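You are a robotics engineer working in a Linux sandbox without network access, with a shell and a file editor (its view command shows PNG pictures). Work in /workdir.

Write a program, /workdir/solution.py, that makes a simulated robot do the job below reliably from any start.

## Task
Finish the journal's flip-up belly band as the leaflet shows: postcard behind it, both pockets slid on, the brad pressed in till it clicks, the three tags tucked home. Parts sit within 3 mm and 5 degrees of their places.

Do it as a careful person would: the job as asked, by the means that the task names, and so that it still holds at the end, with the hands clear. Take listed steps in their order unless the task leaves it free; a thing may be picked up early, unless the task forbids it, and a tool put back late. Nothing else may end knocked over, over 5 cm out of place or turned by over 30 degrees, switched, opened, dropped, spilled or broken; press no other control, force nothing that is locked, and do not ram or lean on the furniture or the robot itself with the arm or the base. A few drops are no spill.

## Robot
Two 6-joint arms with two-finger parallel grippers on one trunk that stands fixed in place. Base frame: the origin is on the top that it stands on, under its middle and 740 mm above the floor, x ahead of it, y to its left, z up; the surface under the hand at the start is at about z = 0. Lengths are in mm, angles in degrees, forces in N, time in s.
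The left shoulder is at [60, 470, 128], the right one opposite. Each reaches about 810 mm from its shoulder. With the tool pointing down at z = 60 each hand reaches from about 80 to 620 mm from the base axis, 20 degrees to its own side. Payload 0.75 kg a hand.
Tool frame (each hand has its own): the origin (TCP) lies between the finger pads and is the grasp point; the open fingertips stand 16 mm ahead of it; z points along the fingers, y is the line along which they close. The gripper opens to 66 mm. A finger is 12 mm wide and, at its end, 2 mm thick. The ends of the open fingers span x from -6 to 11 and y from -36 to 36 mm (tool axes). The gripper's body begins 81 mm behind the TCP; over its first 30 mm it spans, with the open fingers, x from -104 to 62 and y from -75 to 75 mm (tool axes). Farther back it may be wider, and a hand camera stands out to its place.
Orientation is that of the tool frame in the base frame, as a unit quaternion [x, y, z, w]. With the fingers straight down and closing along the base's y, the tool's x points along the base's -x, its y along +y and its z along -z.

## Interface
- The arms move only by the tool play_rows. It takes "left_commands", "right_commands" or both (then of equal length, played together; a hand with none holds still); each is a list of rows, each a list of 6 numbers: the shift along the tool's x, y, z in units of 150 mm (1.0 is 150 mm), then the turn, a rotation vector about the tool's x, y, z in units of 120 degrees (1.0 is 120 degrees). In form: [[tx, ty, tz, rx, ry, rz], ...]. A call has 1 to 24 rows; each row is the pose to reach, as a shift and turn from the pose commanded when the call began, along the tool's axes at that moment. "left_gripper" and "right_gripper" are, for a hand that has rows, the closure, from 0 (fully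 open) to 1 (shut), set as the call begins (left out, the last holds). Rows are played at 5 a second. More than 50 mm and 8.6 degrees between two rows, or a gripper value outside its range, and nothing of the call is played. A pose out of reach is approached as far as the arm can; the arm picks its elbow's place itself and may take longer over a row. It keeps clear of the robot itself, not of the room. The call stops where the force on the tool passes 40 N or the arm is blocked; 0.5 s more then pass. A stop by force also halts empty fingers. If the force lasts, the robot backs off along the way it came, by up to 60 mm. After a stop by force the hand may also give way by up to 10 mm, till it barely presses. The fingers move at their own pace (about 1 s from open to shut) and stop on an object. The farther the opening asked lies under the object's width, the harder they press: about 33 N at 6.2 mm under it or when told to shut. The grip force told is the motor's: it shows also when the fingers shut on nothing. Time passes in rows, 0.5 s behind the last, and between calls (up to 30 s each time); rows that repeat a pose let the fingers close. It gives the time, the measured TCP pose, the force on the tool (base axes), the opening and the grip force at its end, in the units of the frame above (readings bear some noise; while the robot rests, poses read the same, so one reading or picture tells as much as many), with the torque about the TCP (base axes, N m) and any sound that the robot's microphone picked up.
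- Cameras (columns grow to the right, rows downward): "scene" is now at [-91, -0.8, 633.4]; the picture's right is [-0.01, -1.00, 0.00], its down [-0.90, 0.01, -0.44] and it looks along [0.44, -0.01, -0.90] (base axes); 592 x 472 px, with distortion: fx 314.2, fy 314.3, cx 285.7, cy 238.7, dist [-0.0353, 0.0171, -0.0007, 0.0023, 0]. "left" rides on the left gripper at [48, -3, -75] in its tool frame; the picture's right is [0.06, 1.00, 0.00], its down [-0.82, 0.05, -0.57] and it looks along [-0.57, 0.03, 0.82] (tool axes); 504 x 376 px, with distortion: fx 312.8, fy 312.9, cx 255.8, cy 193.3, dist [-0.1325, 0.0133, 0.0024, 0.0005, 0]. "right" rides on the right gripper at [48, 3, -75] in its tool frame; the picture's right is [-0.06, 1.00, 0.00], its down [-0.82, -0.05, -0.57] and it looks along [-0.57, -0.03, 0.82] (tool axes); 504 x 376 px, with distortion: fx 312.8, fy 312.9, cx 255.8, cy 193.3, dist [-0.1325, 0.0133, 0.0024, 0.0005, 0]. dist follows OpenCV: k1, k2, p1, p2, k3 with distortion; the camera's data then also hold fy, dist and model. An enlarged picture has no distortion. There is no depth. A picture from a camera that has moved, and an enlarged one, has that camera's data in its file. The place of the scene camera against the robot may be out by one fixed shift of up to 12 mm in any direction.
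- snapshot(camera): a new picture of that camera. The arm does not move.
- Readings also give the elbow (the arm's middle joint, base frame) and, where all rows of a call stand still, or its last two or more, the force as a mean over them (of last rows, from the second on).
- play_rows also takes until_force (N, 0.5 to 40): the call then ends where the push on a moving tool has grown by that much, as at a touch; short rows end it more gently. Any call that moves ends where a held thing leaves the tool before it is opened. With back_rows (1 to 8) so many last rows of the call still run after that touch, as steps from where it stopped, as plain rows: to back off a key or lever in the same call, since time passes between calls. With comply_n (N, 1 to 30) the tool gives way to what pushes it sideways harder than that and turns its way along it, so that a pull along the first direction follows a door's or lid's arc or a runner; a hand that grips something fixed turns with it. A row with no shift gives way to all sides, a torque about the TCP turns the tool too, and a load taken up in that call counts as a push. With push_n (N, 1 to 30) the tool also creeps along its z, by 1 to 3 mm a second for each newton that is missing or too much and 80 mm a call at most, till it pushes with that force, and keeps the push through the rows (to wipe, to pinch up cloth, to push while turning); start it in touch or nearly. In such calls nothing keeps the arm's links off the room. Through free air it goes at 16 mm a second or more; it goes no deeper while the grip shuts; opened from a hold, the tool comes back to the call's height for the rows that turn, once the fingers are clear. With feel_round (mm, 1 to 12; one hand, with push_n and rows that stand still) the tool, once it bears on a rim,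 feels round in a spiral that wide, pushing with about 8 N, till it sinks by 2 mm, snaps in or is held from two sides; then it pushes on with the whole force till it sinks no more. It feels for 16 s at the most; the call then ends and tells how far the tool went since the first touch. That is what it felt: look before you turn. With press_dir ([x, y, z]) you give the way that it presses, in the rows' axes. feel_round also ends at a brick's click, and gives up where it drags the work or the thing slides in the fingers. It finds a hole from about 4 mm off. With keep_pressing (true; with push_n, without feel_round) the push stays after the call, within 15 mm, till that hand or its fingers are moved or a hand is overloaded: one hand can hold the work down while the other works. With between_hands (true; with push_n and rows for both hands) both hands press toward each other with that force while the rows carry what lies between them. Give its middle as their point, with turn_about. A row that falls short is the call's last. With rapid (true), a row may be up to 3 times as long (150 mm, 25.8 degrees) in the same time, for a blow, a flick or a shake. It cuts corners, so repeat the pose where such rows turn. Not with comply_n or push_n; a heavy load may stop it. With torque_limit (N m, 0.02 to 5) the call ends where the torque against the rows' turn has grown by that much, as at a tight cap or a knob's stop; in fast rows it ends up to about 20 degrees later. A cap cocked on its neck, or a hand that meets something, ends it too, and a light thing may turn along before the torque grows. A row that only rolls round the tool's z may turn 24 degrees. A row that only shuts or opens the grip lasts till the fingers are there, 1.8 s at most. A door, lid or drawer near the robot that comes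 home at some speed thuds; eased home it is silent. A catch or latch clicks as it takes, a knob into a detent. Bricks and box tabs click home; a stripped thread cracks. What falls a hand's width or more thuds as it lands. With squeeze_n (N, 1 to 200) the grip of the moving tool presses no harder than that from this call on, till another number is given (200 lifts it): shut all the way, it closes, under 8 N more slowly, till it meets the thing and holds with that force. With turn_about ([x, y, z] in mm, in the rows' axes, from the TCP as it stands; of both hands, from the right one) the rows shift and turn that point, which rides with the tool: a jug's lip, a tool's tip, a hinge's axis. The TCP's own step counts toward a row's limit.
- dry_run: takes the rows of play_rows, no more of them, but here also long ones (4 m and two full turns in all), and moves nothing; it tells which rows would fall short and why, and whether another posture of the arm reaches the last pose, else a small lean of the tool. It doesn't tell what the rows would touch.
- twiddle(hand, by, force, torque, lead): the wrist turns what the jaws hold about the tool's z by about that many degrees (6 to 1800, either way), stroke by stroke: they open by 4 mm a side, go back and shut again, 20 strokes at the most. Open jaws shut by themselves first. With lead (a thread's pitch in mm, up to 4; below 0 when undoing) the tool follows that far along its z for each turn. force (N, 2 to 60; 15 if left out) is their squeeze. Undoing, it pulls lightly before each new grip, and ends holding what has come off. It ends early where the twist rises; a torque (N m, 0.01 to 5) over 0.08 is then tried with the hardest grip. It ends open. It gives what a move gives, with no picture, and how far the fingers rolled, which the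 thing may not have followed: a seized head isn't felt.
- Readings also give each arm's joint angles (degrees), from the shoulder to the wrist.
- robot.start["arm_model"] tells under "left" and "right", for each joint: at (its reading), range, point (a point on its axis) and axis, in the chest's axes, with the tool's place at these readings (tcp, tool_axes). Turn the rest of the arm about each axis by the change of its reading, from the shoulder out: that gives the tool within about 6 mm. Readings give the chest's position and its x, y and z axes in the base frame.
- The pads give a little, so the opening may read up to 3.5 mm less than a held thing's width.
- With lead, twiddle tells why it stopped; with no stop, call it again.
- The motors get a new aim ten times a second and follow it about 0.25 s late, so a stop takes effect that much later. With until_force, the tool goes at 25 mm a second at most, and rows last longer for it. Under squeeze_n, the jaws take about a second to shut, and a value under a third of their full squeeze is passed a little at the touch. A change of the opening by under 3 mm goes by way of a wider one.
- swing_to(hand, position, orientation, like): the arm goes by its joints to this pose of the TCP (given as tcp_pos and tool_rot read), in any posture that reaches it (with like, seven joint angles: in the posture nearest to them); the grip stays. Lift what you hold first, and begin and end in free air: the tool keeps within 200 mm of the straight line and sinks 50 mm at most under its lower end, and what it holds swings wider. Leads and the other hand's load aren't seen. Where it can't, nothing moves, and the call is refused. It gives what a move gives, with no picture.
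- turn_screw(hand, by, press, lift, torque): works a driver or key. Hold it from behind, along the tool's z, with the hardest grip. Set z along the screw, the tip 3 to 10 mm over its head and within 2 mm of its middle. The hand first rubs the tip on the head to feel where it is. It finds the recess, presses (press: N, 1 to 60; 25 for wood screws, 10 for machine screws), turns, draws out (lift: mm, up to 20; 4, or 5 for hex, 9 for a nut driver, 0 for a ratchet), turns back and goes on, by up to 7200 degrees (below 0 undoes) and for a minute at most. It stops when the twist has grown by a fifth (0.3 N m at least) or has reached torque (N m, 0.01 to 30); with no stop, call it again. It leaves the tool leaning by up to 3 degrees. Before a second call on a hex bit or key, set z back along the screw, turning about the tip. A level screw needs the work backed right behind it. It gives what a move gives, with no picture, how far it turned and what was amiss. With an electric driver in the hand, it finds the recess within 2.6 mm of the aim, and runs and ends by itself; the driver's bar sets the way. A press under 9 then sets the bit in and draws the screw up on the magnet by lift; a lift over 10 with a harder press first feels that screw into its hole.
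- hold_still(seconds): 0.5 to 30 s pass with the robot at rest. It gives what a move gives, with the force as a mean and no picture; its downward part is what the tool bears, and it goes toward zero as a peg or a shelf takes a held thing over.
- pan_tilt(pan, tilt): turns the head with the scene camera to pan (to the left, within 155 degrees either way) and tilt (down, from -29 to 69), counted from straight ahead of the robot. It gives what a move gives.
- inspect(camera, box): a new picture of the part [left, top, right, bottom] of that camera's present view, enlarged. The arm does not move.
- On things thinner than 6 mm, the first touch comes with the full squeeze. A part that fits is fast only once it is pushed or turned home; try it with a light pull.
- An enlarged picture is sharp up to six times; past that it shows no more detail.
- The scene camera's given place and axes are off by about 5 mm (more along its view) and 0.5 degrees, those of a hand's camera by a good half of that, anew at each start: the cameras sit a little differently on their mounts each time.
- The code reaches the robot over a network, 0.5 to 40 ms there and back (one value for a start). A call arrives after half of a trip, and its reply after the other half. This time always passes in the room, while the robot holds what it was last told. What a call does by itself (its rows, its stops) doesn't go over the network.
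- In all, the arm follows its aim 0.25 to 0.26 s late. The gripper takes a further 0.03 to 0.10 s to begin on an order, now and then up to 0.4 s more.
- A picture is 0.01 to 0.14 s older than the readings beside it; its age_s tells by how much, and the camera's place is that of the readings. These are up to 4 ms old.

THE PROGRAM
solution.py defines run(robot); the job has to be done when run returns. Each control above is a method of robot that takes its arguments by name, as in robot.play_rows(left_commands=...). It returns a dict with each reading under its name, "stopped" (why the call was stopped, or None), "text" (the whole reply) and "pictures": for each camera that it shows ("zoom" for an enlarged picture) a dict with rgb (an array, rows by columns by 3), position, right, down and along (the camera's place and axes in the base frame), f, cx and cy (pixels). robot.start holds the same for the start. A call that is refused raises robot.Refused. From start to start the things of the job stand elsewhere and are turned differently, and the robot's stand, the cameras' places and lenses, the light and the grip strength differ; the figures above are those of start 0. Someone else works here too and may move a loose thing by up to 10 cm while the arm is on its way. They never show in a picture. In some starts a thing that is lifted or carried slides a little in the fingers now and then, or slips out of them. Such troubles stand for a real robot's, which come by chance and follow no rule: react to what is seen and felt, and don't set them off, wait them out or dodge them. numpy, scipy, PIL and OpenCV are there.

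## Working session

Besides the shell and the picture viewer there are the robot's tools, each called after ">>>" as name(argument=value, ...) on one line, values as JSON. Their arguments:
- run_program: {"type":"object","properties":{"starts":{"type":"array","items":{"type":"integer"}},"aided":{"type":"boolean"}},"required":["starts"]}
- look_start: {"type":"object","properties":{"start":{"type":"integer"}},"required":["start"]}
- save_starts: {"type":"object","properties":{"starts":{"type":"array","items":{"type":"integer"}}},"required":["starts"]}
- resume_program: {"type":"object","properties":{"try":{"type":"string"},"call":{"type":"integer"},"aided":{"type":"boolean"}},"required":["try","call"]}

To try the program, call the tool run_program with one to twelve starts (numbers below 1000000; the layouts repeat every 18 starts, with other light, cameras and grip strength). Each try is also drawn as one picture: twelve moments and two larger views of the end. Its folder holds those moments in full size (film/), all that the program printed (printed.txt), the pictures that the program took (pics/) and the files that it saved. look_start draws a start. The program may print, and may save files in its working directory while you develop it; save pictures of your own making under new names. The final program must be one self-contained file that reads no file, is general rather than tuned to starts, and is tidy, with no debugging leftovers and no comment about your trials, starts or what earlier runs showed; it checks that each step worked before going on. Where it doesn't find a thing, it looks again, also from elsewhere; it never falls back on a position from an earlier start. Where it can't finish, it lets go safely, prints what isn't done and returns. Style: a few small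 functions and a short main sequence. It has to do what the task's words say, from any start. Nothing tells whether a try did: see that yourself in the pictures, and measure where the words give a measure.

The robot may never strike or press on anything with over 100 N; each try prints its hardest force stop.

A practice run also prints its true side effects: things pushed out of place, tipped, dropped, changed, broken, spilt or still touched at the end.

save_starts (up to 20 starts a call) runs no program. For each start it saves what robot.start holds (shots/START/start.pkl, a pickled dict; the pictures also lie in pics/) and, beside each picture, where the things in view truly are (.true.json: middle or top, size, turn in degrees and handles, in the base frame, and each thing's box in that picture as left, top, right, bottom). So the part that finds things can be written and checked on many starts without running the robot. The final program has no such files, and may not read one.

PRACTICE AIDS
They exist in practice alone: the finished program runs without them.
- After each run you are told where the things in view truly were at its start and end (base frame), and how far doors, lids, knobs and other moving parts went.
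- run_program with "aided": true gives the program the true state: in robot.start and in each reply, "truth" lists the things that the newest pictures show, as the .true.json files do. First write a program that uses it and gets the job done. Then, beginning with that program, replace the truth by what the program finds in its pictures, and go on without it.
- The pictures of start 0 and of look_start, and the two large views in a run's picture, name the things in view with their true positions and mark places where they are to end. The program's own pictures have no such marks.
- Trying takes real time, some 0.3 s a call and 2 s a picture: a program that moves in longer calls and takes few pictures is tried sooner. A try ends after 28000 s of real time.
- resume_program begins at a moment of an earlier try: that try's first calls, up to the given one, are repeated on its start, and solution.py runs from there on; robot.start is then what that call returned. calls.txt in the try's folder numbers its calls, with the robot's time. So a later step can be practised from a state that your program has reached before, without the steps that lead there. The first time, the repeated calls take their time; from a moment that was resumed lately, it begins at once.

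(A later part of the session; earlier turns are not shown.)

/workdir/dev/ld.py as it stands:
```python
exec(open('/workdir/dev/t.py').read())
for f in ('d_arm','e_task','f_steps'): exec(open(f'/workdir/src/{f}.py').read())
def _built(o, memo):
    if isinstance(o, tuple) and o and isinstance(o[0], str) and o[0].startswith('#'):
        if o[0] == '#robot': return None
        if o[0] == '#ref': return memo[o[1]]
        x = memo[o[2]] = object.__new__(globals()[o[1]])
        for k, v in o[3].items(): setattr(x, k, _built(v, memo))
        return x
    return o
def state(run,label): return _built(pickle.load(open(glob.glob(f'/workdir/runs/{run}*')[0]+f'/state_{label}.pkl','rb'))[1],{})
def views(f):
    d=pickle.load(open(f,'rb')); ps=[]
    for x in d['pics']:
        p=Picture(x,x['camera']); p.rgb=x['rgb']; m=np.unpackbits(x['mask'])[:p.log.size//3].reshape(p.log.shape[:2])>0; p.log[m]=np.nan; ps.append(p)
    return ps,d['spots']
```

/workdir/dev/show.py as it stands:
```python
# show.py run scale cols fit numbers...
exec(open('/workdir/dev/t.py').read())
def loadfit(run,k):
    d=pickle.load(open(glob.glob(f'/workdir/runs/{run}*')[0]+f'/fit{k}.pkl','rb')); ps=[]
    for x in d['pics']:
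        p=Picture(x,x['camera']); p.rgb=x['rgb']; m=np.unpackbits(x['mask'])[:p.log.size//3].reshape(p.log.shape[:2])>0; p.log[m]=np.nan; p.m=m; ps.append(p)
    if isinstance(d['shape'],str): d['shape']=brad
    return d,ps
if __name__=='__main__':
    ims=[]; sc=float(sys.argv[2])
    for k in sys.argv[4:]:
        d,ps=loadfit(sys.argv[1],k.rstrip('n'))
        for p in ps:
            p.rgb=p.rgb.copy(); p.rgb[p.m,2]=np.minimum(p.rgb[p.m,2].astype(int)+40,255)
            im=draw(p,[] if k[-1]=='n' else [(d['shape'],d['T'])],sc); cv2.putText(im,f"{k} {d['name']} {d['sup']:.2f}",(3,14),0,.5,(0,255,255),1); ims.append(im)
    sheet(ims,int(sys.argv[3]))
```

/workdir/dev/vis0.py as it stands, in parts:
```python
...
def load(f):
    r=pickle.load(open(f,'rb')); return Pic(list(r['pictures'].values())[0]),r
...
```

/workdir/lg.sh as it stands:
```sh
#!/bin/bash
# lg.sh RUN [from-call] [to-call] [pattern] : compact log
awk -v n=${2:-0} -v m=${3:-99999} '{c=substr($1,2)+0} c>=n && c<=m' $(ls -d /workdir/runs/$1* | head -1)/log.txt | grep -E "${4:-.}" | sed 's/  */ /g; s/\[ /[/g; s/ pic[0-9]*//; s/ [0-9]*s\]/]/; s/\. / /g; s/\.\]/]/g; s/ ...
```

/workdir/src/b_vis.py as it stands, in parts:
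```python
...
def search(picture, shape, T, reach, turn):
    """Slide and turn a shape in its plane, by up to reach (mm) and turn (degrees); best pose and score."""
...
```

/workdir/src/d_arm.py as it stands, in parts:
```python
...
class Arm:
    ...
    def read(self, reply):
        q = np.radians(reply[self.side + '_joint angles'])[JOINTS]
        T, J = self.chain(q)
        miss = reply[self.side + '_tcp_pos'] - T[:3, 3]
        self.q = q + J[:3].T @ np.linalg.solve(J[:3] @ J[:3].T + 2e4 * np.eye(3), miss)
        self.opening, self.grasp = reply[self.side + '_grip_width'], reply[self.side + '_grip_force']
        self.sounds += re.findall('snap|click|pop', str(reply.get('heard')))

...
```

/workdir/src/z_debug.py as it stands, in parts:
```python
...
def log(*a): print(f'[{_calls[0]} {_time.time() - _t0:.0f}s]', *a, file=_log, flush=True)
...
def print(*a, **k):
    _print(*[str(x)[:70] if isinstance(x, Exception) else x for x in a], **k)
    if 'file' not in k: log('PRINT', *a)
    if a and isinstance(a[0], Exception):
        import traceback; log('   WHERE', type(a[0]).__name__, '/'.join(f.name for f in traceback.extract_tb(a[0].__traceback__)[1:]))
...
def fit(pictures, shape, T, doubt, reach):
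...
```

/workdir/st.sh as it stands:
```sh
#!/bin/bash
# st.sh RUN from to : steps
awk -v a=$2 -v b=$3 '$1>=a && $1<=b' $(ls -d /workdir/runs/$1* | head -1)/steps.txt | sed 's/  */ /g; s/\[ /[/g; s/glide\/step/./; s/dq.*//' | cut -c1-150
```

View /workdir/pics/a.png

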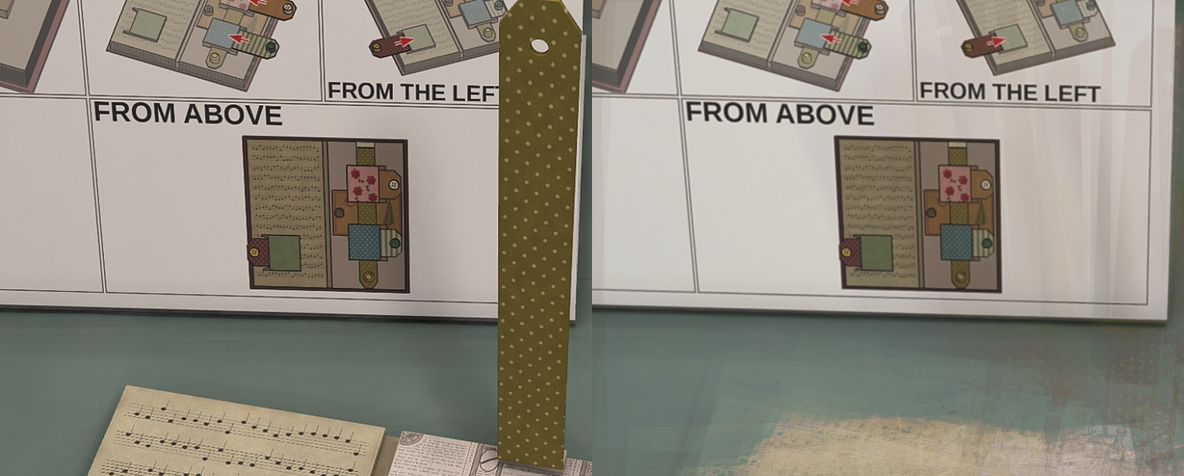

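```bash
cd /workdir; cat > /tmp/leaf2.py <<'EOF'
exec(open('/workdir/dev/ld.py').read())
L=np.load('/tmp/leafs.npy'); crops=[l[128:300,236:420] for l in L]
top=np.vstack([np.hstack(crops[i:i+6]) for i in (0,6,12)])
med=cv2.resize(np.median(L,0).astype(np.uint8)[128:300,236:420],None,fx=6,fy=6,interpolation=cv2.INTER_CUBIC)
cv2.imwrite('/workdir/pics/a.png',top); cv2.imwrite('/workdir/pics/b.png',med)
EOF
python /tmp/leaf2.py
```

```text
(no output)
```

View /workdir/pics/a.png

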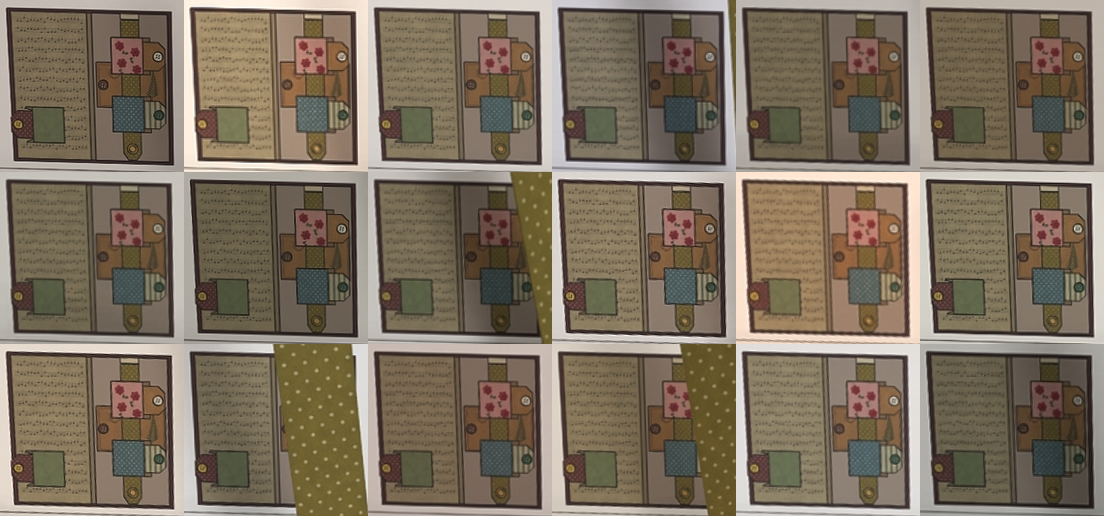

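View /workdir/pics/b.png

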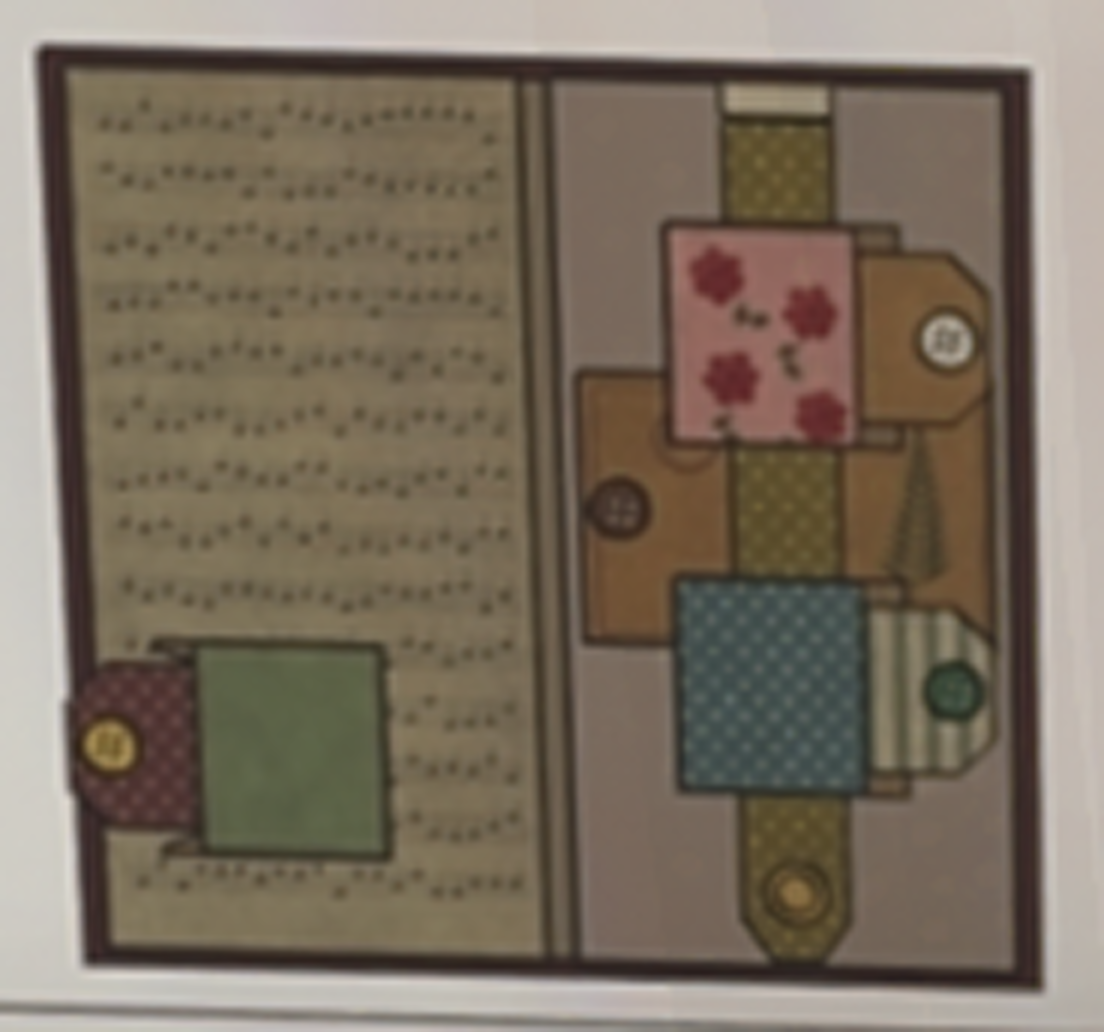

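```bash
cd /workdir; python - <<'EOF'
import cv2,numpy as np
H=cv2.getPerspectiveTransform(np.float32([(62,65),(1007,86),(1020,971),(105,950)]),np.float32([(-116.5,114),(116.5,114),(116.5,-114),(-116.5,-114)]))
P={'postcard button (18,5)':(618,507),'kraft (102,50)':(947,342),'striped (102,-40)':(953,691),'dotted (-113.3,-60)':(108,745),'brad (60,-94)':(797,893),'rose TL (31,78)':(666,224),'blue BL (31,-68)':(681,791),'green BR(-42.3,-88)':(390,858)}
for k,p in P.items(): print(k,cv2.perspectiveTransform(np.float32([[p]]),H).round(1))
EOF
```

```text
postcard button (18,5) [[[17.5  5.1]]]
kraft (102,50) [[[100.6  49.2]]]
striped (102,-40) [[[100.7 -40.6]]]
dotted (-113.3,-60) [[[-113.2  -59.8]]]
brad (60,-94) [[[ 60.2 -94.6]]]
rose TL (31,78) [[[31.5 77.5]]]
blue BL (31,-68) [[[ 31.4 -68.4]]]
green BR(-42.3,-88) [[[-42.9 -87.9]]]
```

```bash
cd /workdir; python - <<'EOF'
import glob,re,numpy as np,collections
E=collections.defaultdict(list)
for f in sorted(glob.glob('runs/0[56]*/log.txt')):
    if f[5:8] not in ('055','061','063'): continue
    l=[x for x in open(f) if 'PRINT END' in x]
    if not l: continue
    for n,u,v,z,y in re.findall(r'(\w+) (-?[\d.]+),(-?[\d.]+),(-?\d+),(-?\d+)',l[-1]): E[n].append((float(u),float(v),float(y),f[5:17]))
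for n,e in E.items():
    a=np.array([x[:3] for x in e]); r=np.hypot(a[:,0],a[:,1]); i=np.argsort(-r)[:3]
    print(n,len(a),'mean',a.mean(0).round(2),'sd',a.std(0).round(2),[(round(float(r[k]),1),e[k][3]) for k in i])
EOF
./lg.sh 063_start232 520 720 'rel|PRINT|LOOK|GAUGE|MIS|true|NOTSTART' | cut -c1-170 | head -70; ./lg.sh 063_start233 0 700 'LOOK|GAUGE|MIS|true fern|CHECK' | grep -E 'postcard|fern' | cut -c1-170
```

```text
fern 35 mean [-0.56  0.17  0.17] sd [0.72 0.89 0.45] [(2.5, '063_start233'), (2.5, '061_start206'), (2.2, '055_start135')]
rose 35 mean [-0.27 -0.    0.34] sd [0.7  0.95 0.71] [(2.2, '061_start208'), (1.9, '055_start152'), (1.9, '063_start230')]
blue 35 mean [-0.52 -0.09 -0.03] sd [0.53 0.8  0.56] [(2.2, '061_start211'), (2.1, '055_start170'), (1.7, '061_start203')]
brass 35 mean [-0.08 -0.05  0.  ] sd [0.64 0.52 0.  ] [(1.5, '061_start206'), (1.2, '061_start207'), (1.2, '063_start230')]
kraft 35 mean [0.21 0.11 0.69] sd [0.78 0.8  0.85] [(2.2, '055_start124'), (2.0, '061_start200'), (1.7, '055_start163')]
striped 35 mean [-0.62  0.32  0.2 ] sd [0.67 0.77 0.79] [(2.2, '063_start231'), (1.8, '063_start235'), (1.8, '063_start238')]
dotted 35 mean [-0.56  0.12 -1.09] sd [0.77 0.64 0.81] [(2.5, '055_start170'), (1.8, '061_start200'), (1.8, '063_start235')]
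[520] rel kraft tag [49.4 0.2 5.7 0.5 -2 0.5] start_tag
[528] true kraft [273.0, -17.0, 36.0] -105.0 2 [30.0, 43.0]
[528] true brass brad [146.0, 67.0, 29.0] 126.0 0 [18.0, 39.0]
[529] rel kraft tag [35.6 0.9 0.4 0.1 -1.7 0 ] start_tag
[531] rel kraft tag [35.7 0.8 0.5 -0.1 -1.7 -0 ] slide_home
[533] true kraft [276.0, -4.0, 35.0] -105.0 0 [30.0, 40.0]
[534] rel kraft tag [22.3 1 -0.3 -0.2 -0.2 0.1] slide_home
[536] true kraft [279.0, 10.0, 35.0] -104.0 0 [29.0, 41.0]
[537] rel kraft tag [8.3 -0.9 -0 -0 -0 0.7] slide_home
[540] true rose pocket [285.0, 32.0, 29.0] -105.0 1 [24.0, 34.0]
[540] true kraft [282.0, 18.0, 35.0] -104.0 1 [29.0, 41.0]
[541] rel kraft tag [-0.5 0.5 -0.5 -0 -0.1 0.1] slide_home
[547] true rose pocket [285.0, 32.0, 29.0] -105.0 0 [24.0, 34.0]
[547] true kraft [282.0, 18.0, 35.0] -104.0 0 [30.0, 40.0]
[549] GAUGE rose pocket [-0.7 0.1 0 0 -0 0 ]
[553] LOOK kraft tag [-0.4 0.2 -0.3 0.2 -1.8 1.3]
[553] MIS kraft tag 1.2
[561] GAUGE blue pocket [0.5 -0.6 -0 -0.2 0 0 ]
[583] true striped [301.0, -254.0, 44.0] -87.0 1 [38.0, 50.0]
[586] true striped [180.0, -10.0, 52.0] -105.0 1 [46.0, 58.0]
[587] rel striped tag [48.7 0.8 7.9 -0.1 0.1 0 ] start_tag
[591] true striped [179.0, -10.0, 51.0] -104.0 2 [45.0, 58.0]
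[592] rel striped tag [48.4 -0.4 8.2 1 1.3 -0.3] start_tag
[600] true fern postcard [242.0, 43.0, 27.0] -105.0 0 [22.0, 33.0]
[600] true blue pocket [197.0, 55.0, 29.0] -105.0 0 [24.0, 34.0]
[600] true kraft [282.0, 19.0, 35.0] -104.0 0 [30.0, 40.0]
[600] true striped [182.0, 1.0, 42.0] -105.0 5 [33.0, 50.0]
[600] true brass brad [146.0, 68.0, 29.0] 126.0 0 [18.0, 39.0]
[600] true belly band [236.0, 45.0, 28.0] -0.0
[601] true blue pocket [197.0, 56.0, 29.0] -105.0 0 [24.0, 34.0]
[601] true striped [182.0, 1.0, 41.0] -105.0 5 [33.0, 50.0]
[601] rel striped tag [34.7 0.5 -1.5 0.6 -2.4 -0 ] start_tag
[603] rel striped tag [34.8 0.5 -1.4 0.8 -2.4 -0.1] slide_home
[605] true open journal [255.0, 112.0, 14.0] -106.0 0 [0.0, 28.0]
[605] true fern postcard [245.0, 53.0, 27.0] -106.0 0 [22.0, 33.0]
[605] true rose pocket [287.0, 42.0, 29.0] -106.0 0 [24.0, 34.0]
[605] true blue pocket [200.0, 66.0, 29.0] -106.0 1 [24.0, 34.0]
[605] true kraft [284.0, 28.0, 35.0] -105.0 0 [30.0, 40.0]
[605] true striped [185.0, 12.0, 40.0] -106.0 3 [33.0, 48.0]
[605] true brass brad [149.0, 80.0, 29.0] 125.0 0 [18.0, 39.0]
[605] true belly band [238.0, 55.0, 28.0] -0.0
[606] true open journal [256.0, 112.0, 14.0] -106.0 0 [0.0, 28.0]
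[606] rel striped tag [19.9 0.5 -2 0.7 -0.6 0.1] slide_home
[608] true open journal [259.0, 122.0, 14.0] -107.0 0 [0.0, 28.0]
[608] true fern postcard [248.0, 62.0, 27.0] -106.0 0 [22.0, 33.0]
[608] true rose pocket [290.0, 51.0, 29.0] -107.0 0 [24.0, 34.0]
[608] true blue pocket [204.0, 77.0, 29.0] -107.0 1 [24.0, 35.0]
[608] true kraft [287.0, 37.0, 35.0] -106.0 0 [30.0, 40.0]
[608] true striped [187.0, 23.0, 40.0] -107.0 2 [33.0, 48.0]
[608] true brass brad [152.0, 91.0, 29.0] 124.0 0 [18.0, 39.0]
[608] true belly band [241.0, 65.0, 27.0] -0.0
[609] true brass brad [152.0, 92.0, 29.0] 124.0 0 [18.0, 39.0]
[610] true open journal [260.0, 122.0, 14.0] -107.0 0 [0.0, 28.0]
[610] true fern postcard [248.0, 63.0, 27.0] -106.0 0 [22.0, 33.0]
[610] true striped [187.0, 23.0, 41.0] -107.0 2 [33.0, 48.0]
[610] true belly band [241.0, 65.0, 28.0] -0.0
[610] rel striped tag [39.8 -0.1 -3.2 1.6 -0.8 0.3] slide_home
[610] PRINT the striped tag drags the blue pocket along
[617] true blue pocket [204.0, 77.0, 29.0] -107.0 0 [24.0, 34.0]
[617] true kraft [287.0, 38.0, 35.0] -106.0 0 [30.0, 40.0]
[617] true striped [186.0, 17.0, 25.0] -107.0 32 [0.0, 50.0]
[629] true open journal [254.0, 104.0, 14.0] -107.0 0 [0.0, 28.0]
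[629] true fern postcard [243.0, 45.0, 27.0] -106.0 0 [22.0, 33.0]
[629] true rose pocket [285.0, 33.0, 29.0] -107.0 0 [24.0, 34.0]
[629] true blue pocket [199.0, 59.0, 29.0] -107.0 0 [24.0, 34.0]
[629] true kraft [281.0, 20.0, 35.0] -106.0 0 [30.0, 40.0]
[629] true striped [180.0, -3.0, 24.0] -107.0 31 [0.0, 48.0]
[629] true brass brad [147.0, 74.0, 29.0] 124.0 0 [18.0, 39.0]
[629] true belly band [236.0, 47.0, 28.0] -0.0
[633] GAUGE blue pocket [-0.8 -0.1 -0 0.2 0 0 ]
[79] true fern postcard [222.0, -165.0, 40.0] -91.0 0 [35.0, 46.0]
[82] true fern postcard [285.0, 16.0, 49.0] -84.0 1 [43.0, 55.0]
[88] true fern postcard [284.0, 17.0, 31.0] -84.0 1 [25.0, 37.0]
[91] true fern postcard [284.0, 17.0, 28.0] -84.0 1 [22.0, 35.0]
[103] true fern postcard [282.0, 16.0, 27.0] -84.0 0 [22.0, 33.0]
[105] GAUGE postcard [0.5 -1.4 -0 0.1 0 -0.1]
[109] LOOK postcard [0.5 -1.4 -0.1 0.1 -0.4 -0 ]
[109] MIS postcard 1.5
[111] CHECKPOINT postcard
[190] true fern postcard [283.0, 16.0, 27.0] -84.0 0 [22.0, 33.0]
[284] GAUGE postcard [0.5 -1.3 -0 0.1 0 -0 ]
[288] LOOK postcard [0.5 -1.3 -0.3 0.1 -0.3 -0.1]
[288] MIS postcard 1.4
[290] CHECKPOINT postcard2
[405] true fern postcard [282.0, 17.0, 27.0] -84.0 0 [22.0, 33.0]
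[484] true fern postcard [282.0, 18.0, 27.0] -84.0 0 [22.0, 33.0]
[617] GAUGE postcard [-0.9 -1.4 -0 0.1 -0 -0 ]
[621] LOOK postcard [-0.9 -1.4 0 0.4 -0.5 -0.3]
[621] MIS postcard 1.7
[623] CHECKPOINT postcard22
```

```bash
cd /workdir; ./lg.sh 063_start232 556 604 'fit|rel|true striped|true blue' | cut -c1-190; ./st.sh 063_start232 570 600 | cut -c1-130
```

```text
[556] fit193 refit_thick sup 0.92 at [255.5 99.5 0.1 -104.7 0 0 ] d [-8.5 0 0.1 0 -0 0 ]
[558] fit194 look_for striped tag sup 0.81 at [303.4 -255.1 15 -86.8 -0.1 0.2] d [0.1 -0 -0.1 -0 -0.1 0 ]
[560] fit195 refit_thick sup 0.93 at [255.5 99.5 0.1 -104.7 0 0 ] d [-8.1 0 0.1 0 -0 0 ]
[561] fit196 gauge blue pocket sup 0.72 at [201 51.3 24.7 -104.9 0 0 ] d [-0 -0.1 -0 0 -0 0 ]
[563] fit197 observe journal sup 0.88 at [255.4 99.9 0.4 -104.8 0 -0 ] d [-0.1 0.3 0.3 0 0 -0.1]
[564] fit198 observe blue pocket sup 0.75 at [201.7 51.7 24.8 -105.1 -0.1 0.2] d [1 -0.1 -0.2 -0.2 -0.1 -0.1]
[567] fit199 observe striped tag sup 0.90 at [303.9 -255.3 16.2 -87.1 -0.7 0.8] d [0.5 -0.3 1.2 -0.5 -0.6 -0.2]
[569] fit200 observe striped tag sup 0.78 at [303.9 -255.6 16.3 -87.1 -0.8 0.2] d [-0 -0.3 0.2 -0.1 0.6 -0.1]
[583] true striped [301.0, -254.0, 44.0] -87.0 1 [38.0, 50.0]
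[583] fit201 check striped tag sup 0.82 at [305 -255.4 38.1 -87.6 -2.4 1.7] d [0.9 -0.4 -1.2 -1.8 -1.1 -0.3]
[586] true striped [180.0, -10.0, 52.0] -105.0 1 [46.0, 58.0]
[586] fit202 check striped tag sup 0.66 at [184.4 -11.6 45.8 -105.3 -1.9 0.2] d [-0.1 -0.1 0.1 0.1 0.1 -0.1]
[587] fit203 observe blue pocket sup 0.57 at [201.1 52.1 24.9 -103.6 -0.1 0.1] d [-0.6 0.4 0.2 -0 0 1.5]
[587] fit204 observe blue pocket sup 0.62 at [200.9 51.9 25.3 -103.6 -0.1 0.1] d [-0.8 0.2 0.5 0 0.1 1.5]
[587] fit205 observe blue pocket sup 0.65 at [200.9 51.9 25.5 -103.5 -0 0.1] d [-0 -0.1 0.1 0 0 0 ]
[587] fit206 observe blue pocket sup 0.71 at [200.2 49.2 29.2 -104.9 -1.6 0.2] d [-1.5 -2.5 4.4 -1.4 0.4 0.2]
[587] fit207 observe blue pocket sup 0.77 at [200 48.7 30 -105.3 -1.9 0.2] d [-0.1 -0.6 0.8 -0.4 0.1 -0.3]
[587] rel striped tag [48.7 0.8 7.9 -0.1 0.1 0 ] start_tag
[591] true striped [179.0, -10.0, 51.0] -104.0 2 [45.0, 58.0]
[591] fit208 check striped tag sup 0.66 at [183.1 -12.2 46 -104.5 -0.6 -0.1] d [-0 0.5 1.2 3.3 -0.6 0.7]
[592] fit209 observe blue pocket sup 0.82 at [200.1 47.3 29.9 -105.5 -1.9 0.2] d [0 -1.3 -0 -0 -0 -0.2]
[592] rel striped tag [48.4 -0.4 8.2 1 1.3 -0.3] start_tag
[600] true blue pocket [197.0, 55.0, 29.0] -105.0 0 [24.0, 34.0]
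[600] true striped [182.0, 1.0, 42.0] -105.0 5 [33.0, 50.0]
[600] fit210 check striped tag sup 0.68 at [186.5 -0.9 35.9 -105 -4.3 0.3] d [-0.1 0.2 -0.1 0 -0 0.4]
[601] true blue pocket [197.0, 56.0, 29.0] -105.0 0 [24.0, 34.0]
[601] true striped [182.0, 1.0, 41.0] -105.0 5 [33.0, 50.0]
[601] fit211 observe blue pocket sup 0.73 at [199.1 46 29.9 -105.6 -1.9 0.3] d [-0.9 -1.4 -0.1 -0 -0.1 -0.1]
[601] rel striped tag [34.7 0.5 -1.5 0.6 -2.4 -0 ] start_tag
[602] fit212 check striped tag sup 0.68 at [186.4 -1 35.9 -105 -4.3 0.3] d [-0.1 -0.1 0.1 -0 -0 0.1]
[603] fit213 observe blue pocket sup 0.72 at [199.1 46 29.8 -105.7 -2 0.4] d [0 -0 -0 -0 -0 -0.1]
[603] rel striped tag [34.8 0.5 -1.4 0.8 -2.4 -0.1] slide_home
570 r take/grip at [303.7 -283.7 39.9 3. -0.6 -0.6] w 27.9 g 0 F [0.9 -1.2 2. ]
571 r . at [303.8 -283.5 36.9 3.1 -0.4 -0.7] w 27.9 g 0 F [-0.6 -0.4 1.7] err [-0.6 0. 0.9] 
572 r . at [304.9 -283.1 32.8 2.6 -0.1 -0.6] w 27.9 g 0 F [0.1 -0.4 1.8] err [-0.3 0.2 0.6] 
573 r . at [305.4 -283. 29.1 2.7 -0.1 -0.6] w 27.9 g 0 F [0.4 0. 1.9] err [0.3 0.3 0.1] 
574 r . at [304.9 -283.4 26. 2.7 -0. -0.6] w 27.9 g 0 F [0.4 0.2 2.7] err [-0.4 0.1 0.8] 
575 r . at [304.7 -284.1 25.2 2.8 -0.2 -0.9] w 27.9 g 0 F [-0.1 0.5 2.3] err [-0.5 -0.6 -0. ] 
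576 r . at [305.8 -283.1 22.4 2.8 -0.4 -0.7] w 27.9 g 0 F [1.5 0.8 2.2] err [0.6 0.4 0.2] 
577 r take/grip at [305.3 -283.4 21.3 2.8 -0.2 -0.8] w 13.9 g 13 F [0.6 0.3 1.9]
578 r take/grip at [305.3 -283.5 21.3 2.8 -0.2 -0.8] w 13.9 g 13 F [-0.2 -0.7 4.4]
579 r . at [305.5 -283.2 25.3 2.8 -0.4 -0.7] w 13.9 g 13 F [-0.5 -0.1 -2.4] err [0.2 0.3 0. ] 
580 r . at [306. -282.9 29. 2.8 -0.5 -0.7] w 13.9 g 12 F [-0.8 0. -3.8] err [0.8 0.5 -0.3] 
581 r . at [305.6 -283.3 33.1 2.8 -0.5 -0.7] w 13.9 g 13 F [-1.2 -0.6 -4.1] err [0.3 0.2 -0.2] 
582 r lift/move at [306. -282.9 45.2 2.8 -0.7 -0.6] w 13.9 g 13 F [0.5 -0.4 -3.9]
584 r hop/move at [306.1 -282.9 55.6 2.7 -0.9 -0.4] w 13.9 g 13 F [-0.6 -0.2 -2.4]
585 r hop/move at [177.2 -38.1 52.7 -15. 0.7 -0.1] w 13.9 g 13 F [-0.9 -5.2 -0.5]
588 r . at [176.8 -39.3 50.5 -15. 0.7 -1. ] w 13.9 g 13 F [-2.5 -5.7 -0.8] err [0.1 -0.8 -1.9] 
589 r . at [176.3 -39.4 50. -14.8 0.6 -2.1] w 13.9 g 13 F [-0.8 -5.6 -0.1] err [0.1 -0.5 -2.1] 
590 r . at [176. -39. 52.7 -14.9 0.8 -2.3] w 13.9 g 12 F [-1.1 -4.7 -0.6] err [-0.2 -0.1 0.6] 
593 r . at [176.8 -39.3 49.8 -15.5 0.1 -3.9] w 13.9 g 13 F [-0.8 -4.4 -0.8] err [0.8 -0.4 -1.5] 
594 r . at [176.2 -38.5 48.3 -15.8 0.4 -5.5] w 13.9 g 12 F [-1.1 -4.2 -0.4] err [0.2 0.2 -1.6] 
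595 r . at [175.7 -38.2 49.4 -16.1 0.4 -5.5] w 13.9 g 13 F [0.3 -0.7 -2.3] err [-0.2 0.5 -0.5] 
596 r . at [176.7 -38.1 44.6 -15.7 0.3 -5.6] w 13.9 g 13 F [0.2 -1.2 0.8] err [0.6 0.2 -1.8] 
597 r . at [177.2 -33.9 45.6 -15.9 0.4 -5.5] w 13.9 g 13 F [-2.4 -5.1 -0.2] err [0.1 0.6 -0.7] 
598 r . at [178.1 -30.3 44. -15.9 0.4 -5.5] w 13.9 g 13 F [-2. -5.3 -0.9] err [-0.1 0.3 -2.1] 
599 r . at [179.2 -27.2 44.4 -15.9 0.4 -6. ] w 14.0 g 13 F [-2.5 -9.6 1.2] err [-0. -0.4 -1.6] 
```

```bash
cd /workdir; python dev/show.py 063_start232 1.2 2 203 207 209 211
```

```text
(no output)
```

View /workdir/pics/a.png

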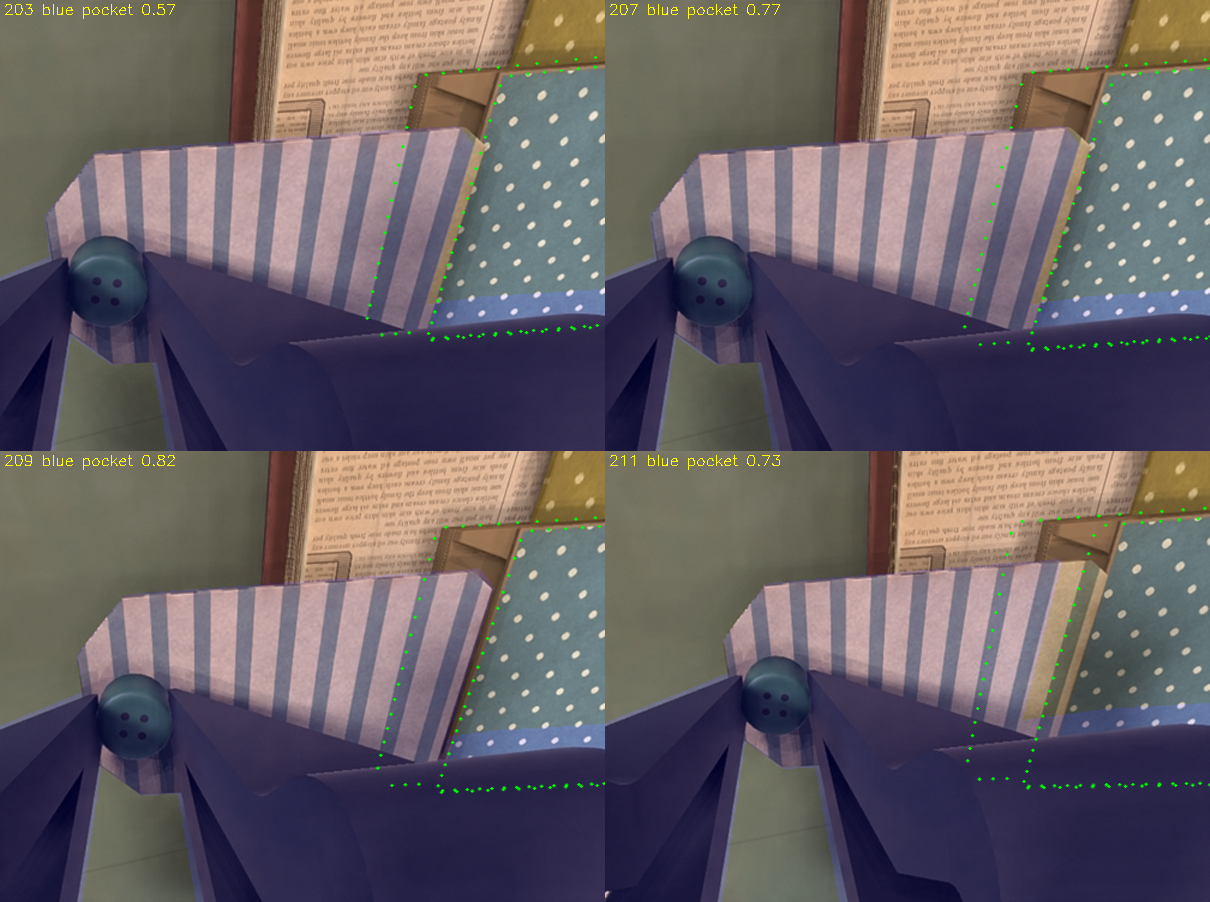

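```bash
cd /workdir; cat > dev/pk.py <<'EOF'
import glob,re,numpy as np,collections,sys
first=[];n=0
for f in sorted(glob.glob('runs/0[56]*/log.txt')):
    if f[5:8] not in sys.argv[1:]: continue
    G=collections.OrderedDict(); L=open(f).read().split('\n'); cur=[]
    for l in L:
        m=re.match(r'\[(\d+) \d+s\] fit(\d+) pic(\d+) observe (\w+) pocket sup ([\d.]+) at \[([^\]]*)\] d \[([^\]]*)\]',l)
        if m: cur.append((int(m[2]),m[4],float(m[5]),np.array(m[6].split(),float),np.array(m[7].split(),float)))
        elif re.search(r'rel \w+ tag',l) and cur:
            first.append(cur[0][2]); 
            if len(cur)>1: print(f[5:17],l.split(']')[0],cur[0][1],l.split()[-1],' | '.join(f"{c[2]} {(c[3]-cur[0][3]+cur[0][4][[0,1,2,5,4,3]]*[1,1,1,1,0,0])[[0,1,2,3]].round(1).tolist()}" for c in cur[::2]))
            cur=[]
        elif ' fit' in l: cur=[]
print(len(first),np.percentile(first,[0,1,5,20,50]))
EOF
python dev/pk.py 055 057 061 063
```

```text
055_start135 [389 675s rose start_tag 0.6 [0.2, 0.3, 0.0, 0.9] | 0.21 [1.7, 1.8, 0.4, -2.5] | 0.21 [3.1, 6.4, -0.1, 6.3]
055_start152 [439 770s rose start_tag 0.58 [-0.3, 0.1, -0.1, 0.5] | 0.5 [-1.1, -0.7, 1.1, 0.6] | 0.32 [-2.0, 7.5, -2.9, 2.0]
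055_start152 [460 799s rose slide_home 0.57 [0.0, -0.3, 0.6, 0.0] | 0.56 [-0.1, -0.1, 0.3, 0.2] | 0.63 [1.2, 0.9, -0.2, 0.4]
055_start152 [468 811s rose slide_home 0.59 [0.0, -0.1, 0.0, 0.4] | 0.6 [-0.1, -0.0, -0.2, 0.5] | 0.6 [-0.2, 0.2, -0.6, 0.6]
055_start152 [474 821s rose slide_home 0.57 [1.6, 0.6, -0.1, 0.6] | 0.58 [1.6, 0.7, -0.2, 0.4] | 0.59 [1.8, 0.7, -0.1, 0.2]
055_start163 [399 745s rose slide_home 0.57 [0.0, 0.1, 0.2, 0.0] | 0.6 [1.3, 0.3, -0.2, 0.5] | 0.59 [0.7, -0.4, 1.0, 0.4]
055_start163 [404 753s rose slide_home 0.53 [-0.7, -0.1, 0.1, 0.0] | 0.63 [0.4, 0.1, -0.0, 0.4] | 0.63 [0.4, 0.1, -0.1, 0.4]
055_start163 [407 757s rose slide_home 0.41 [-0.1, -0.1, 0.0, 0.2] | 0.52 [2.7, -0.2, 0.0, 0.7] | 0.52 [2.4, -0.4, 0.4, 1.0]
055_start163 [411 763s rose slide_home 0.52 [-1.0, -0.8, 0.6, 1.0] | 0.61 [0.1, -0.9, 0.7, 1.2] | 0.6 [-0.1, -1.4, 1.8, 1.1]
055_start163 [416 771s rose slide_home 0.53 [2.0, -0.3, 0.1, -0.4] | 0.53 [2.0, -0.3, 0.2, -0.4] | 0.62 [3.1, -0.4, 0.5, -0.4]
055_start168 [509 842s blue slide_home 0.45 [0.9, -1.1, 0.0, -0.9] | 0.8 [-3.4, -0.4, -0.1, -0.9]
055_start173 [391 679s rose start_tag 0.44 [-0.4, 0.4, 0.0, 1.4] | 0.5 [-0.4, 0.1, 0.1, 1.4] | 0.41 [-0.7, 1.2, -0.3, 1.9] | 0.28 [4.3, -30.7, -0.6, 5.1] | 0.21 [5.8, -29.4, -1.9, 7.0]
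055_start173 [493 826s blue slide_home 0.45 [1.5, -0.2, 0.1, 0.0] | 0.83 [-2.8, -0.7, 0.2, -0.1]
055_start176 [543 943s rose slide_home 0.58 [-0.7, -0.1, 0.1, -0.3] | 0.61 [0.3, 0.1, -0.2, 0.3] | 0.61 [0.3, 0.4, -0.6, 0.5]
055_start176 [551 958s rose slide_home 0.54 [-1.0, -0.4, 0.1, 0.8] | 0.59 [0.1, -0.4, 0.2, 1.2] | 0.57 [0.0, -0.5, 0.5, 1.2]
055_start176 [558 969s rose slide_home 0.42 [1.0, -0.7, -0.1, -0.2] | 0.54 [3.2, -0.5, -0.2, 0.5] | 0.58 [4.4, -0.5, -0.1, 0.2]
057_start180 [645 1123s rose start_tag 0.47 [-1.8, 0.6, -0.1, 2.1] | 0.26 [2.1, 4.2, 0.2, 2.7] | 0.33 [2.4, 5.7, 0.2, 5.6] | 0.22 [-6.7, -31.4, 0.3, 5.4] | 0.23 [-6.2, -37.5, 8.0, 0.1]
057_start180 [677 1162s rose slide_home 0.4 [1.4, -0.3, 0.2, -0.6] | 0.67 [3.2, -0.6, 0.1, -0.4]
057_start191 [664 1184s rose slide_home 0.56 [-0.5, 0.1, 0.1, -0.1] | 0.56 [-0.6, 0.0, 0.6, 0.0] | 0.63 [0.8, 1.0, -0.4, 0.7]
057_start191 [667 1189s rose slide_home 0.57 [0.0, 0.3, 0.1, 0.2] | 0.56 [0.0, 0.4, -0.1, 0.3] | 0.59 [0.9, 0.2, 0.4, 0.9]
057_start191 [672 1196s rose slide_home 0.54 [-0.1, -0.3, 0.0, 0.0] | 0.51 [-0.2, -0.3, 0.1, 0.1] | 0.59 [0.9, -0.2, 0.1, 0.6]
057_start191 [679 1207s rose slide_home 0.51 [0.9, 0.0, 0.2, -0.1] | 0.53 [0.7, 0.0, 0.1, 0.4] | 0.58 [2.0, 0.1, 0.3, 0.1]
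057_start191 [683 1213s rose slide_home 0.53 [-0.3, -0.9, 0.0, 0.8] | 0.55 [-0.3, -0.8, 0.0, 0.8] | 0.59 [0.7, -0.7, -0.1, 1.3]
057_start194 [729 1304s rose start_tag 0.56 [-0.8, 0.8, -0.2, 1.0] | 0.44 [2.9, -0.1, 0.1, 0.8] | 0.45 [3.2, -0.1, 0.2, 0.4]
057_start194 [750 1334s rose slide_home 0.56 [-0.8, 0.2, 0.3, -0.1] | 0.41 [-1.0, 0.3, 0.5, 2.7] | 0.62 [-0.2, -0.2, 0.9, 0.2]
057_start194 [765 1354s rose slide_home 0.55 [2.0, -1.0, -0.1, -1.1] | 0.65 [2.9, -1.3, 0.1, -0.7]
057_start194 [770 1361s rose slide_home 0.4 [0.9, -0.2, -0.1, -0.3] | 0.65 [-3.1, 0.6, 0.1, -0.1]
057_start194 [773 1364s rose slide_home 0.52 [1.8, -0.7, -0.1, 0.6] | 0.69 [2.9, -1.1, 0.2, 0.5]
057_start194 [777 1370s rose slide_home 0.48 [-0.2, 0.3, -0.1, -0.3] | 0.66 [-2.5, 0.7, 0.1, -0.2]
057_start195 [688 1187s rose slide_home 0.53 [0.5, 0.2, 0.6, 0.5] | 0.56 [0.5, 0.7, -0.2, 0.5] | 0.49 [-0.3, -0.7, 2.0, 3.8]
057_start195 [697 1200s rose slide_home 0.52 [0.0, -0.5, 1.1, 0.0] | 0.53 [-0.2, -0.6, 1.2, 0.4] | 0.59 [1.1, -0.3, 1.2, 0.1]
057_start195 [704 1211s rose slide_home 0.55 [-0.9, -1.3, 0.0, -0.1] | 0.63 [0.1, -0.9, -0.3, 0.3] | 0.62 [0.1, -0.4, -1.2, 0.4]
057_start195 [711 1221s rose slide_home 0.58 [2.2, 0.8, -0.8, -0.3] | 0.6 [2.2, 1.0, -1.0, -0.2] | 0.6 [2.2, 1.0, -1.1, -0.1]
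057_start196 [1015 1859s rose slide_home 0.6 [0.0, -0.2, 0.2, 0.0] | 0.67 [-0.2, -0.3, 0.5, -0.1] | 0.68 [-0.4, -0.7, 1.3, -0.2]
057_start197 [850 1557s rose slide_home 0.5 [-0.8, 0.3, 0.0, -0.2] | 0.76 [3.3, 1.0, -0.6, 0.0]
057_start197 [856 1567s rose slide_home 0.51 [-0.5, -0.5, 0.4, 0.7] | 0.75 [-2.6, -0.7, 0.3, 0.6]
057_start197 [1070 1848s green slide_home 0.59 [-0.5, 0.5, 0.0, -0.5] | 0.62 [-0.3, 0.5, -0.2, -0.2] | 0.62 [-0.2, 0.4, -0.2, -0.2]
061_start198 [422 1009s rose start_tag 0.59 [-1.3, 0.1, 0.0, -0.1] | 0.64 [-1.4, -0.2, 0.0, -0.1] | 0.59 [-0.6, 0.2, -0.9, 0.4]
061_start198 [439 1045s rose slide_home 0.52 [-1.3, 1.1, -0.2, 0.5] | 0.55 [-1.4, 1.1, -0.2, 0.6] | 0.61 [-0.7, -0.1, 1.2, 0.4]
061_start198 [442 1051s rose slide_home 0.52 [0.1, 0.1, 0.1, -0.4] | 0.52 [0.0, 0.1, 0.2, -0.4] | 0.62 [1.2, -0.3, 0.5, 0.0]
061_start198 [454 1077s rose slide_home 0.52 [2.1, -1.5, 0.1, -0.3] | 0.51 [2.1, -1.5, 0.2, -0.2] | 0.53 [2.3, -1.6, 0.2, -0.6]
061_start198 [460 1090s rose slide_home 0.6 [-1.0, 0.1, -0.3, 0.6] | 0.6 [-1.0, 0.1, -0.2, 0.6] | 0.61 [-1.0, 0.0, -0.0, 0.6]
061_start200 [452 1127s rose start_tag 0.6 [-0.3, 0.2, 0.1, 0.3] | 0.59 [-0.4, 0.2, 0.2, 0.3] | 0.44 [1.0, 5.9, -0.3, 1.7]
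061_start200 [484 1193s rose slide_home 0.6 [1.4, -0.8, 0.0, -0.7] | 0.75 [2.6, -1.2, 0.1, -0.4]
061_start200 [490 1206s rose slide_home 0.5 [-0.1, -0.2, -0.1, 0.1] | 0.74 [-3.1, 0.7, 0.0, 0.1]
061_start200 [497 1219s rose slide_home 0.48 [-0.4, 0.1, -0.2, 0.1] | 0.73 [3.4, -1.1, -0.0, 0.3]
061_start200 [500 1225s rose slide_home 0.49 [0.0, -0.7, 0.4, -0.9] | 0.73 [-3.1, -0.0, 1.0, -1.0]
061_start202 [429 1015s rose slide_home 0.48 [-0.8, -0.1, 0.0, -0.1] | 0.59 [1.8, -0.1, -0.2, 0.6] | 0.7 [3.2, -0.4, 0.0, 0.3]
061_start202 [464 1089s rose slide_home 0.48 [-0.8, -1.4, 0.2, 0.3] | 0.7 [-3.0, -1.1, 0.2, 0.6]
061_start202 [472 1106s rose slide_home 0.49 [1.1, 0.3, 0.1, 0.2] | 0.46 [2.1, 0.2, 0.4, 2.5] | 0.49 [1.6, 0.1, 0.8, 3.5] | 0.66 [3.6, 0.1, 0.2, 0.5] | 0.65 [3.2, -0.8, 2.0, 0.4]
061_start202 [479 1120s rose slide_home 0.47 [-0.6, 0.0, 0.0, -0.6] | 0.7 [-2.9, 0.3, 0.0, 0.1]
061_start202 [562 1298s blue slide_home 0.49 [-0.8, -0.5, -0.6, 0.5] | 0.8 [3.7, -0.8, -0.7, 0.2]
061_start203 [453 1082s rose slide_home 0.59 [-0.9, 0.5, 0.0, 0.4] | 0.65 [0.2, 0.5, -0.4, 0.7] | 0.33 [0.3, 4.5, 0.3, 13.4]
061_start203 [456 1089s rose slide_home 0.54 [0.1, 0.2, -0.1, 0.0] | 0.65 [1.4, 0.3, -0.5, 0.4]
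061_start205 [513 1346s rose start_tag 0.46 [-0.7, -0.2, 0.4, 0.8] | 0.45 [-0.7, -0.1, 0.6, 1.1] | 0.28 [2.0, 6.9, -2.4, 1.9] | 0.19 [-16.4, -33.1, 2.3, 8.6] | 0.13 [-13.1, -40.0, 6.2, 21.8]
061_start205 [544 1396s rose slide_home 0.48 [1.2, -1.3, 0.1, -0.7] | 0.66 [2.6, -1.6, 0.4, -0.3]
061_start205 [550 1406s rose slide_home 0.41 [0.2, -0.3, -0.6, 0.9] | 0.67 [-3.3, -0.1, -0.4, 0.4]
061_start205 [555 1414s rose slide_home 0.5 [1.9, 0.7, 0.0, -0.3] | 0.69 [3.2, 0.3, 0.6, -0.1]
061_start205 [562 1425s rose slide_home 0.42 [1.0, 0.2, 0.0, -0.1] | 0.7 [-3.3, 0.4, 0.4, -0.3]
061_start205 [566 1433s rose slide_home 0.51 [1.9, -0.3, -0.5, 1.5] | 0.68 [3.3, -0.5, -0.4, 1.8]
061_start206 [419 1044s rose start_tag 0.57 [-0.2, 0.2, -0.2, 0.6] | 0.59 [0.2, 0.6, -0.5, 0.9] | 0.36 [-4.1, 7.2, -0.5, 5.7]
061_start206 [437 1079s rose slide_home 0.59 [0.6, 0.2, -0.1, 2.0] | 0.63 [0.5, 1.4, -1.4, 1.4] | 0.65 [-1.6, -3.3, 2.4, 0.1]
061_start206 [450 1107s rose slide_home 0.51 [0.2, -1.2, 0.2, 0.2] | 0.64 [-3.0, -3.1, 0.4, 0.2]
061_start206 [454 1116s rose slide_home 0.53 [0.3, 0.9, -0.3, 0.6] | 0.54 [0.4, 1.1, -0.5, 0.5] | 0.53 [-0.4, 1.3, -1.6, 2.1]
061_start208 [441 1104s rose start_tag 0.44 [-0.7, -0.5, -0.1, 0.2] | 0.2 [3.4, 3.7, 0.2, 2.2] | 0.24 [3.7, 5.3, 0.5, 5.2] | 0.2 [-1.1, -32.3, 0.5, 3.4] | 0.22 [-1.7, -38.4, 8.2, 1.7]
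061_start208 [704 1627s green slide_home 0.37 [0.4, -3.9, 0.0, 0.5] | 0.61 [-0.2, -8.3, 0.0, 0.7]
061_start211 [702 1587s green slide_home 0.59 [0.7, -4.2, 0.0, 1.2] | 0.62 [0.7, -4.2, 0.0, 1.3] | 0.7 [0.7, -4.1, 0.2, 1.2]
061_start212 [622 1456s green start_tag 0.56 [-0.4, -0.1, 0.0, 0.0] | 0.51 [-0.4, -0.2, -0.1, -0.1] | 0.53 [-0.8, 0.3, 0.0, -2.0]
061_start213 [577 1341s blue slide_home 0.5 [0.3, -0.1, 0.1, 0.9] | 0.95 [-3.6, -0.7, -0.5, 1.0]
061_start213 [621 1423s blue slide_home 0.5 [0.6, -1.3, 0.0, 0.4] | 0.88 [3.2, -0.8, 0.0, 0.2]
061_start214 [498 1240s rose slide_home 0.44 [-0.3, -0.7, 0.2, -0.5] | 0.7 [2.2, -1.6, 0.6, 0.0]
063_start228 [435 880s rose slide_home 0.59 [1.8, -0.5, -0.5, -0.7] | 0.8 [3.1, -0.4, -0.8, -0.8]
063_start228 [438 885s rose slide_home 0.51 [0.1, 0.1, -0.1, 0.1] | 0.78 [-2.3, 0.3, -0.2, 0.4]
063_start229 [414 894s rose start_tag 0.6 [-0.6, -0.3, 0.1, 0.5] | 0.32 [-1.3, 3.4, 0.3, 1.0] | 0.31 [1.1, 8.6, -3.7, 3.4]
063_start229 [438 929s rose slide_home 0.54 [-0.9, 0.2, -0.1, 0.2] | 0.61 [0.5, 0.6, -0.4, 0.6] | 0.6 [0.5, 0.2, 0.1, 0.6]
063_start229 [443 936s rose slide_home 0.42 [-1.1, -0.9, 0.0, 0.0] | 0.48 [1.2, -0.3, -0.5, -0.2] | 0.56 [3.5, -0.5, 0.6, 1.1]
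063_start231 [633 1188s rose slide_home 0.57 [0.2, -0.1, 0.4, 0.0] | 0.68 [1.4, 0.2, 0.4, 0.6]
063_start231 [828 1488s green slide_home 0.57 [0.3, -0.4, 0.0, 0.0] | 0.78 [0.5, -0.5, -0.1, -2.0]
063_start232 [537 1061s rose slide_home 0.54 [0.0, -0.2, -0.2, -0.9] | 0.67 [1.1, -0.2, -0.5, 0.1]
063_start232 [587 1150s blue start_tag 0.57 [-0.6, 0.4, 0.2, 1.5] | 0.65 [-0.8, 0.2, 0.8, 1.6] | 0.77 [-1.7, -3.0, 5.3, -0.2]
063_start232 [606 1177s blue slide_home 0.32 [0.2, 0.3, 0.0, -0.8] | 0.62 [-0.9, -3.5, -0.1, -0.7]
063_start232 [610 1185s blue slide_home 0.27 [-0.1, -0.4, -0.1, -1.2] | 0.47 [1.1, 3.5, -0.5, -0.9] | 0.37 [0.9, 2.9, 0.2, -0.3] | 0.66 [10.0, 31.8, -3.1, -0.4] | 0.66 [9.9, 32.1, -3.5, 0.2]
063_start234 [432 916s rose slide_home 0.55 [-0.9, 0.2, 0.2, -0.4] | 0.65 [0.3, -0.2, 0.5, -0.1] | 0.63 [0.2, -0.5, 1.0, -0.3]
063_start234 [438 926s rose slide_home 0.52 [-0.7, 0.1, 0.1, 0.0] | 0.61 [0.5, -0.4, 0.4, 0.1] | 0.63 [0.5, -0.4, 0.5, 0.1]
063_start234 [442 932s rose slide_home 0.43 [0.4, -0.2, -0.5, -0.3] | 0.54 [3.2, -0.8, -0.5, -0.1] | 0.63 [4.4, -1.4, 0.1, -0.2]
063_start235 [432 847s rose slide_home 0.55 [-0.5, -0.4, 0.2, 0.0] | 0.7 [0.9, -0.4, 0.2, 0.6]
063_start237 [543 1099s blue slide_home 0.57 [1.5, 0.1, 0.0, 0.1] | 0.81 [3.0, 0.1, 0.1, 0.0]
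063_start238 [594 1155s green slide_home 0.58 [-0.2, 0.6, 0.0, -0.3] | 0.62 [-0.2, 0.6, 0.2, -0.3] | 0.56 [-0.3, 0.6, 0.2, -0.4]
063_start238 [597 1160s green slide_home 0.46 [0.2, -0.1, 0.0, -1.2] | 0.49 [0.2, -0.1, 0.0, -1.2] | 0.57 [0.2, -0.7, 0.1, -0.8]
063_start238 [604 1172s green slide_home 0.49 [0.1, 0.0, 0.0, -0.1] | 0.49 [0.0, 0.0, 0.0, -0.1] | 0.59 [-1.0, -0.1, 1.0, -0.1] | 0.1 [45.9, -18.1, 0.0, 12.7] | 0.15 [31.7, -21.0, -0.1, 12.7]
978 [0.27   0.4277 0.53   0.68   0.79  ]
```

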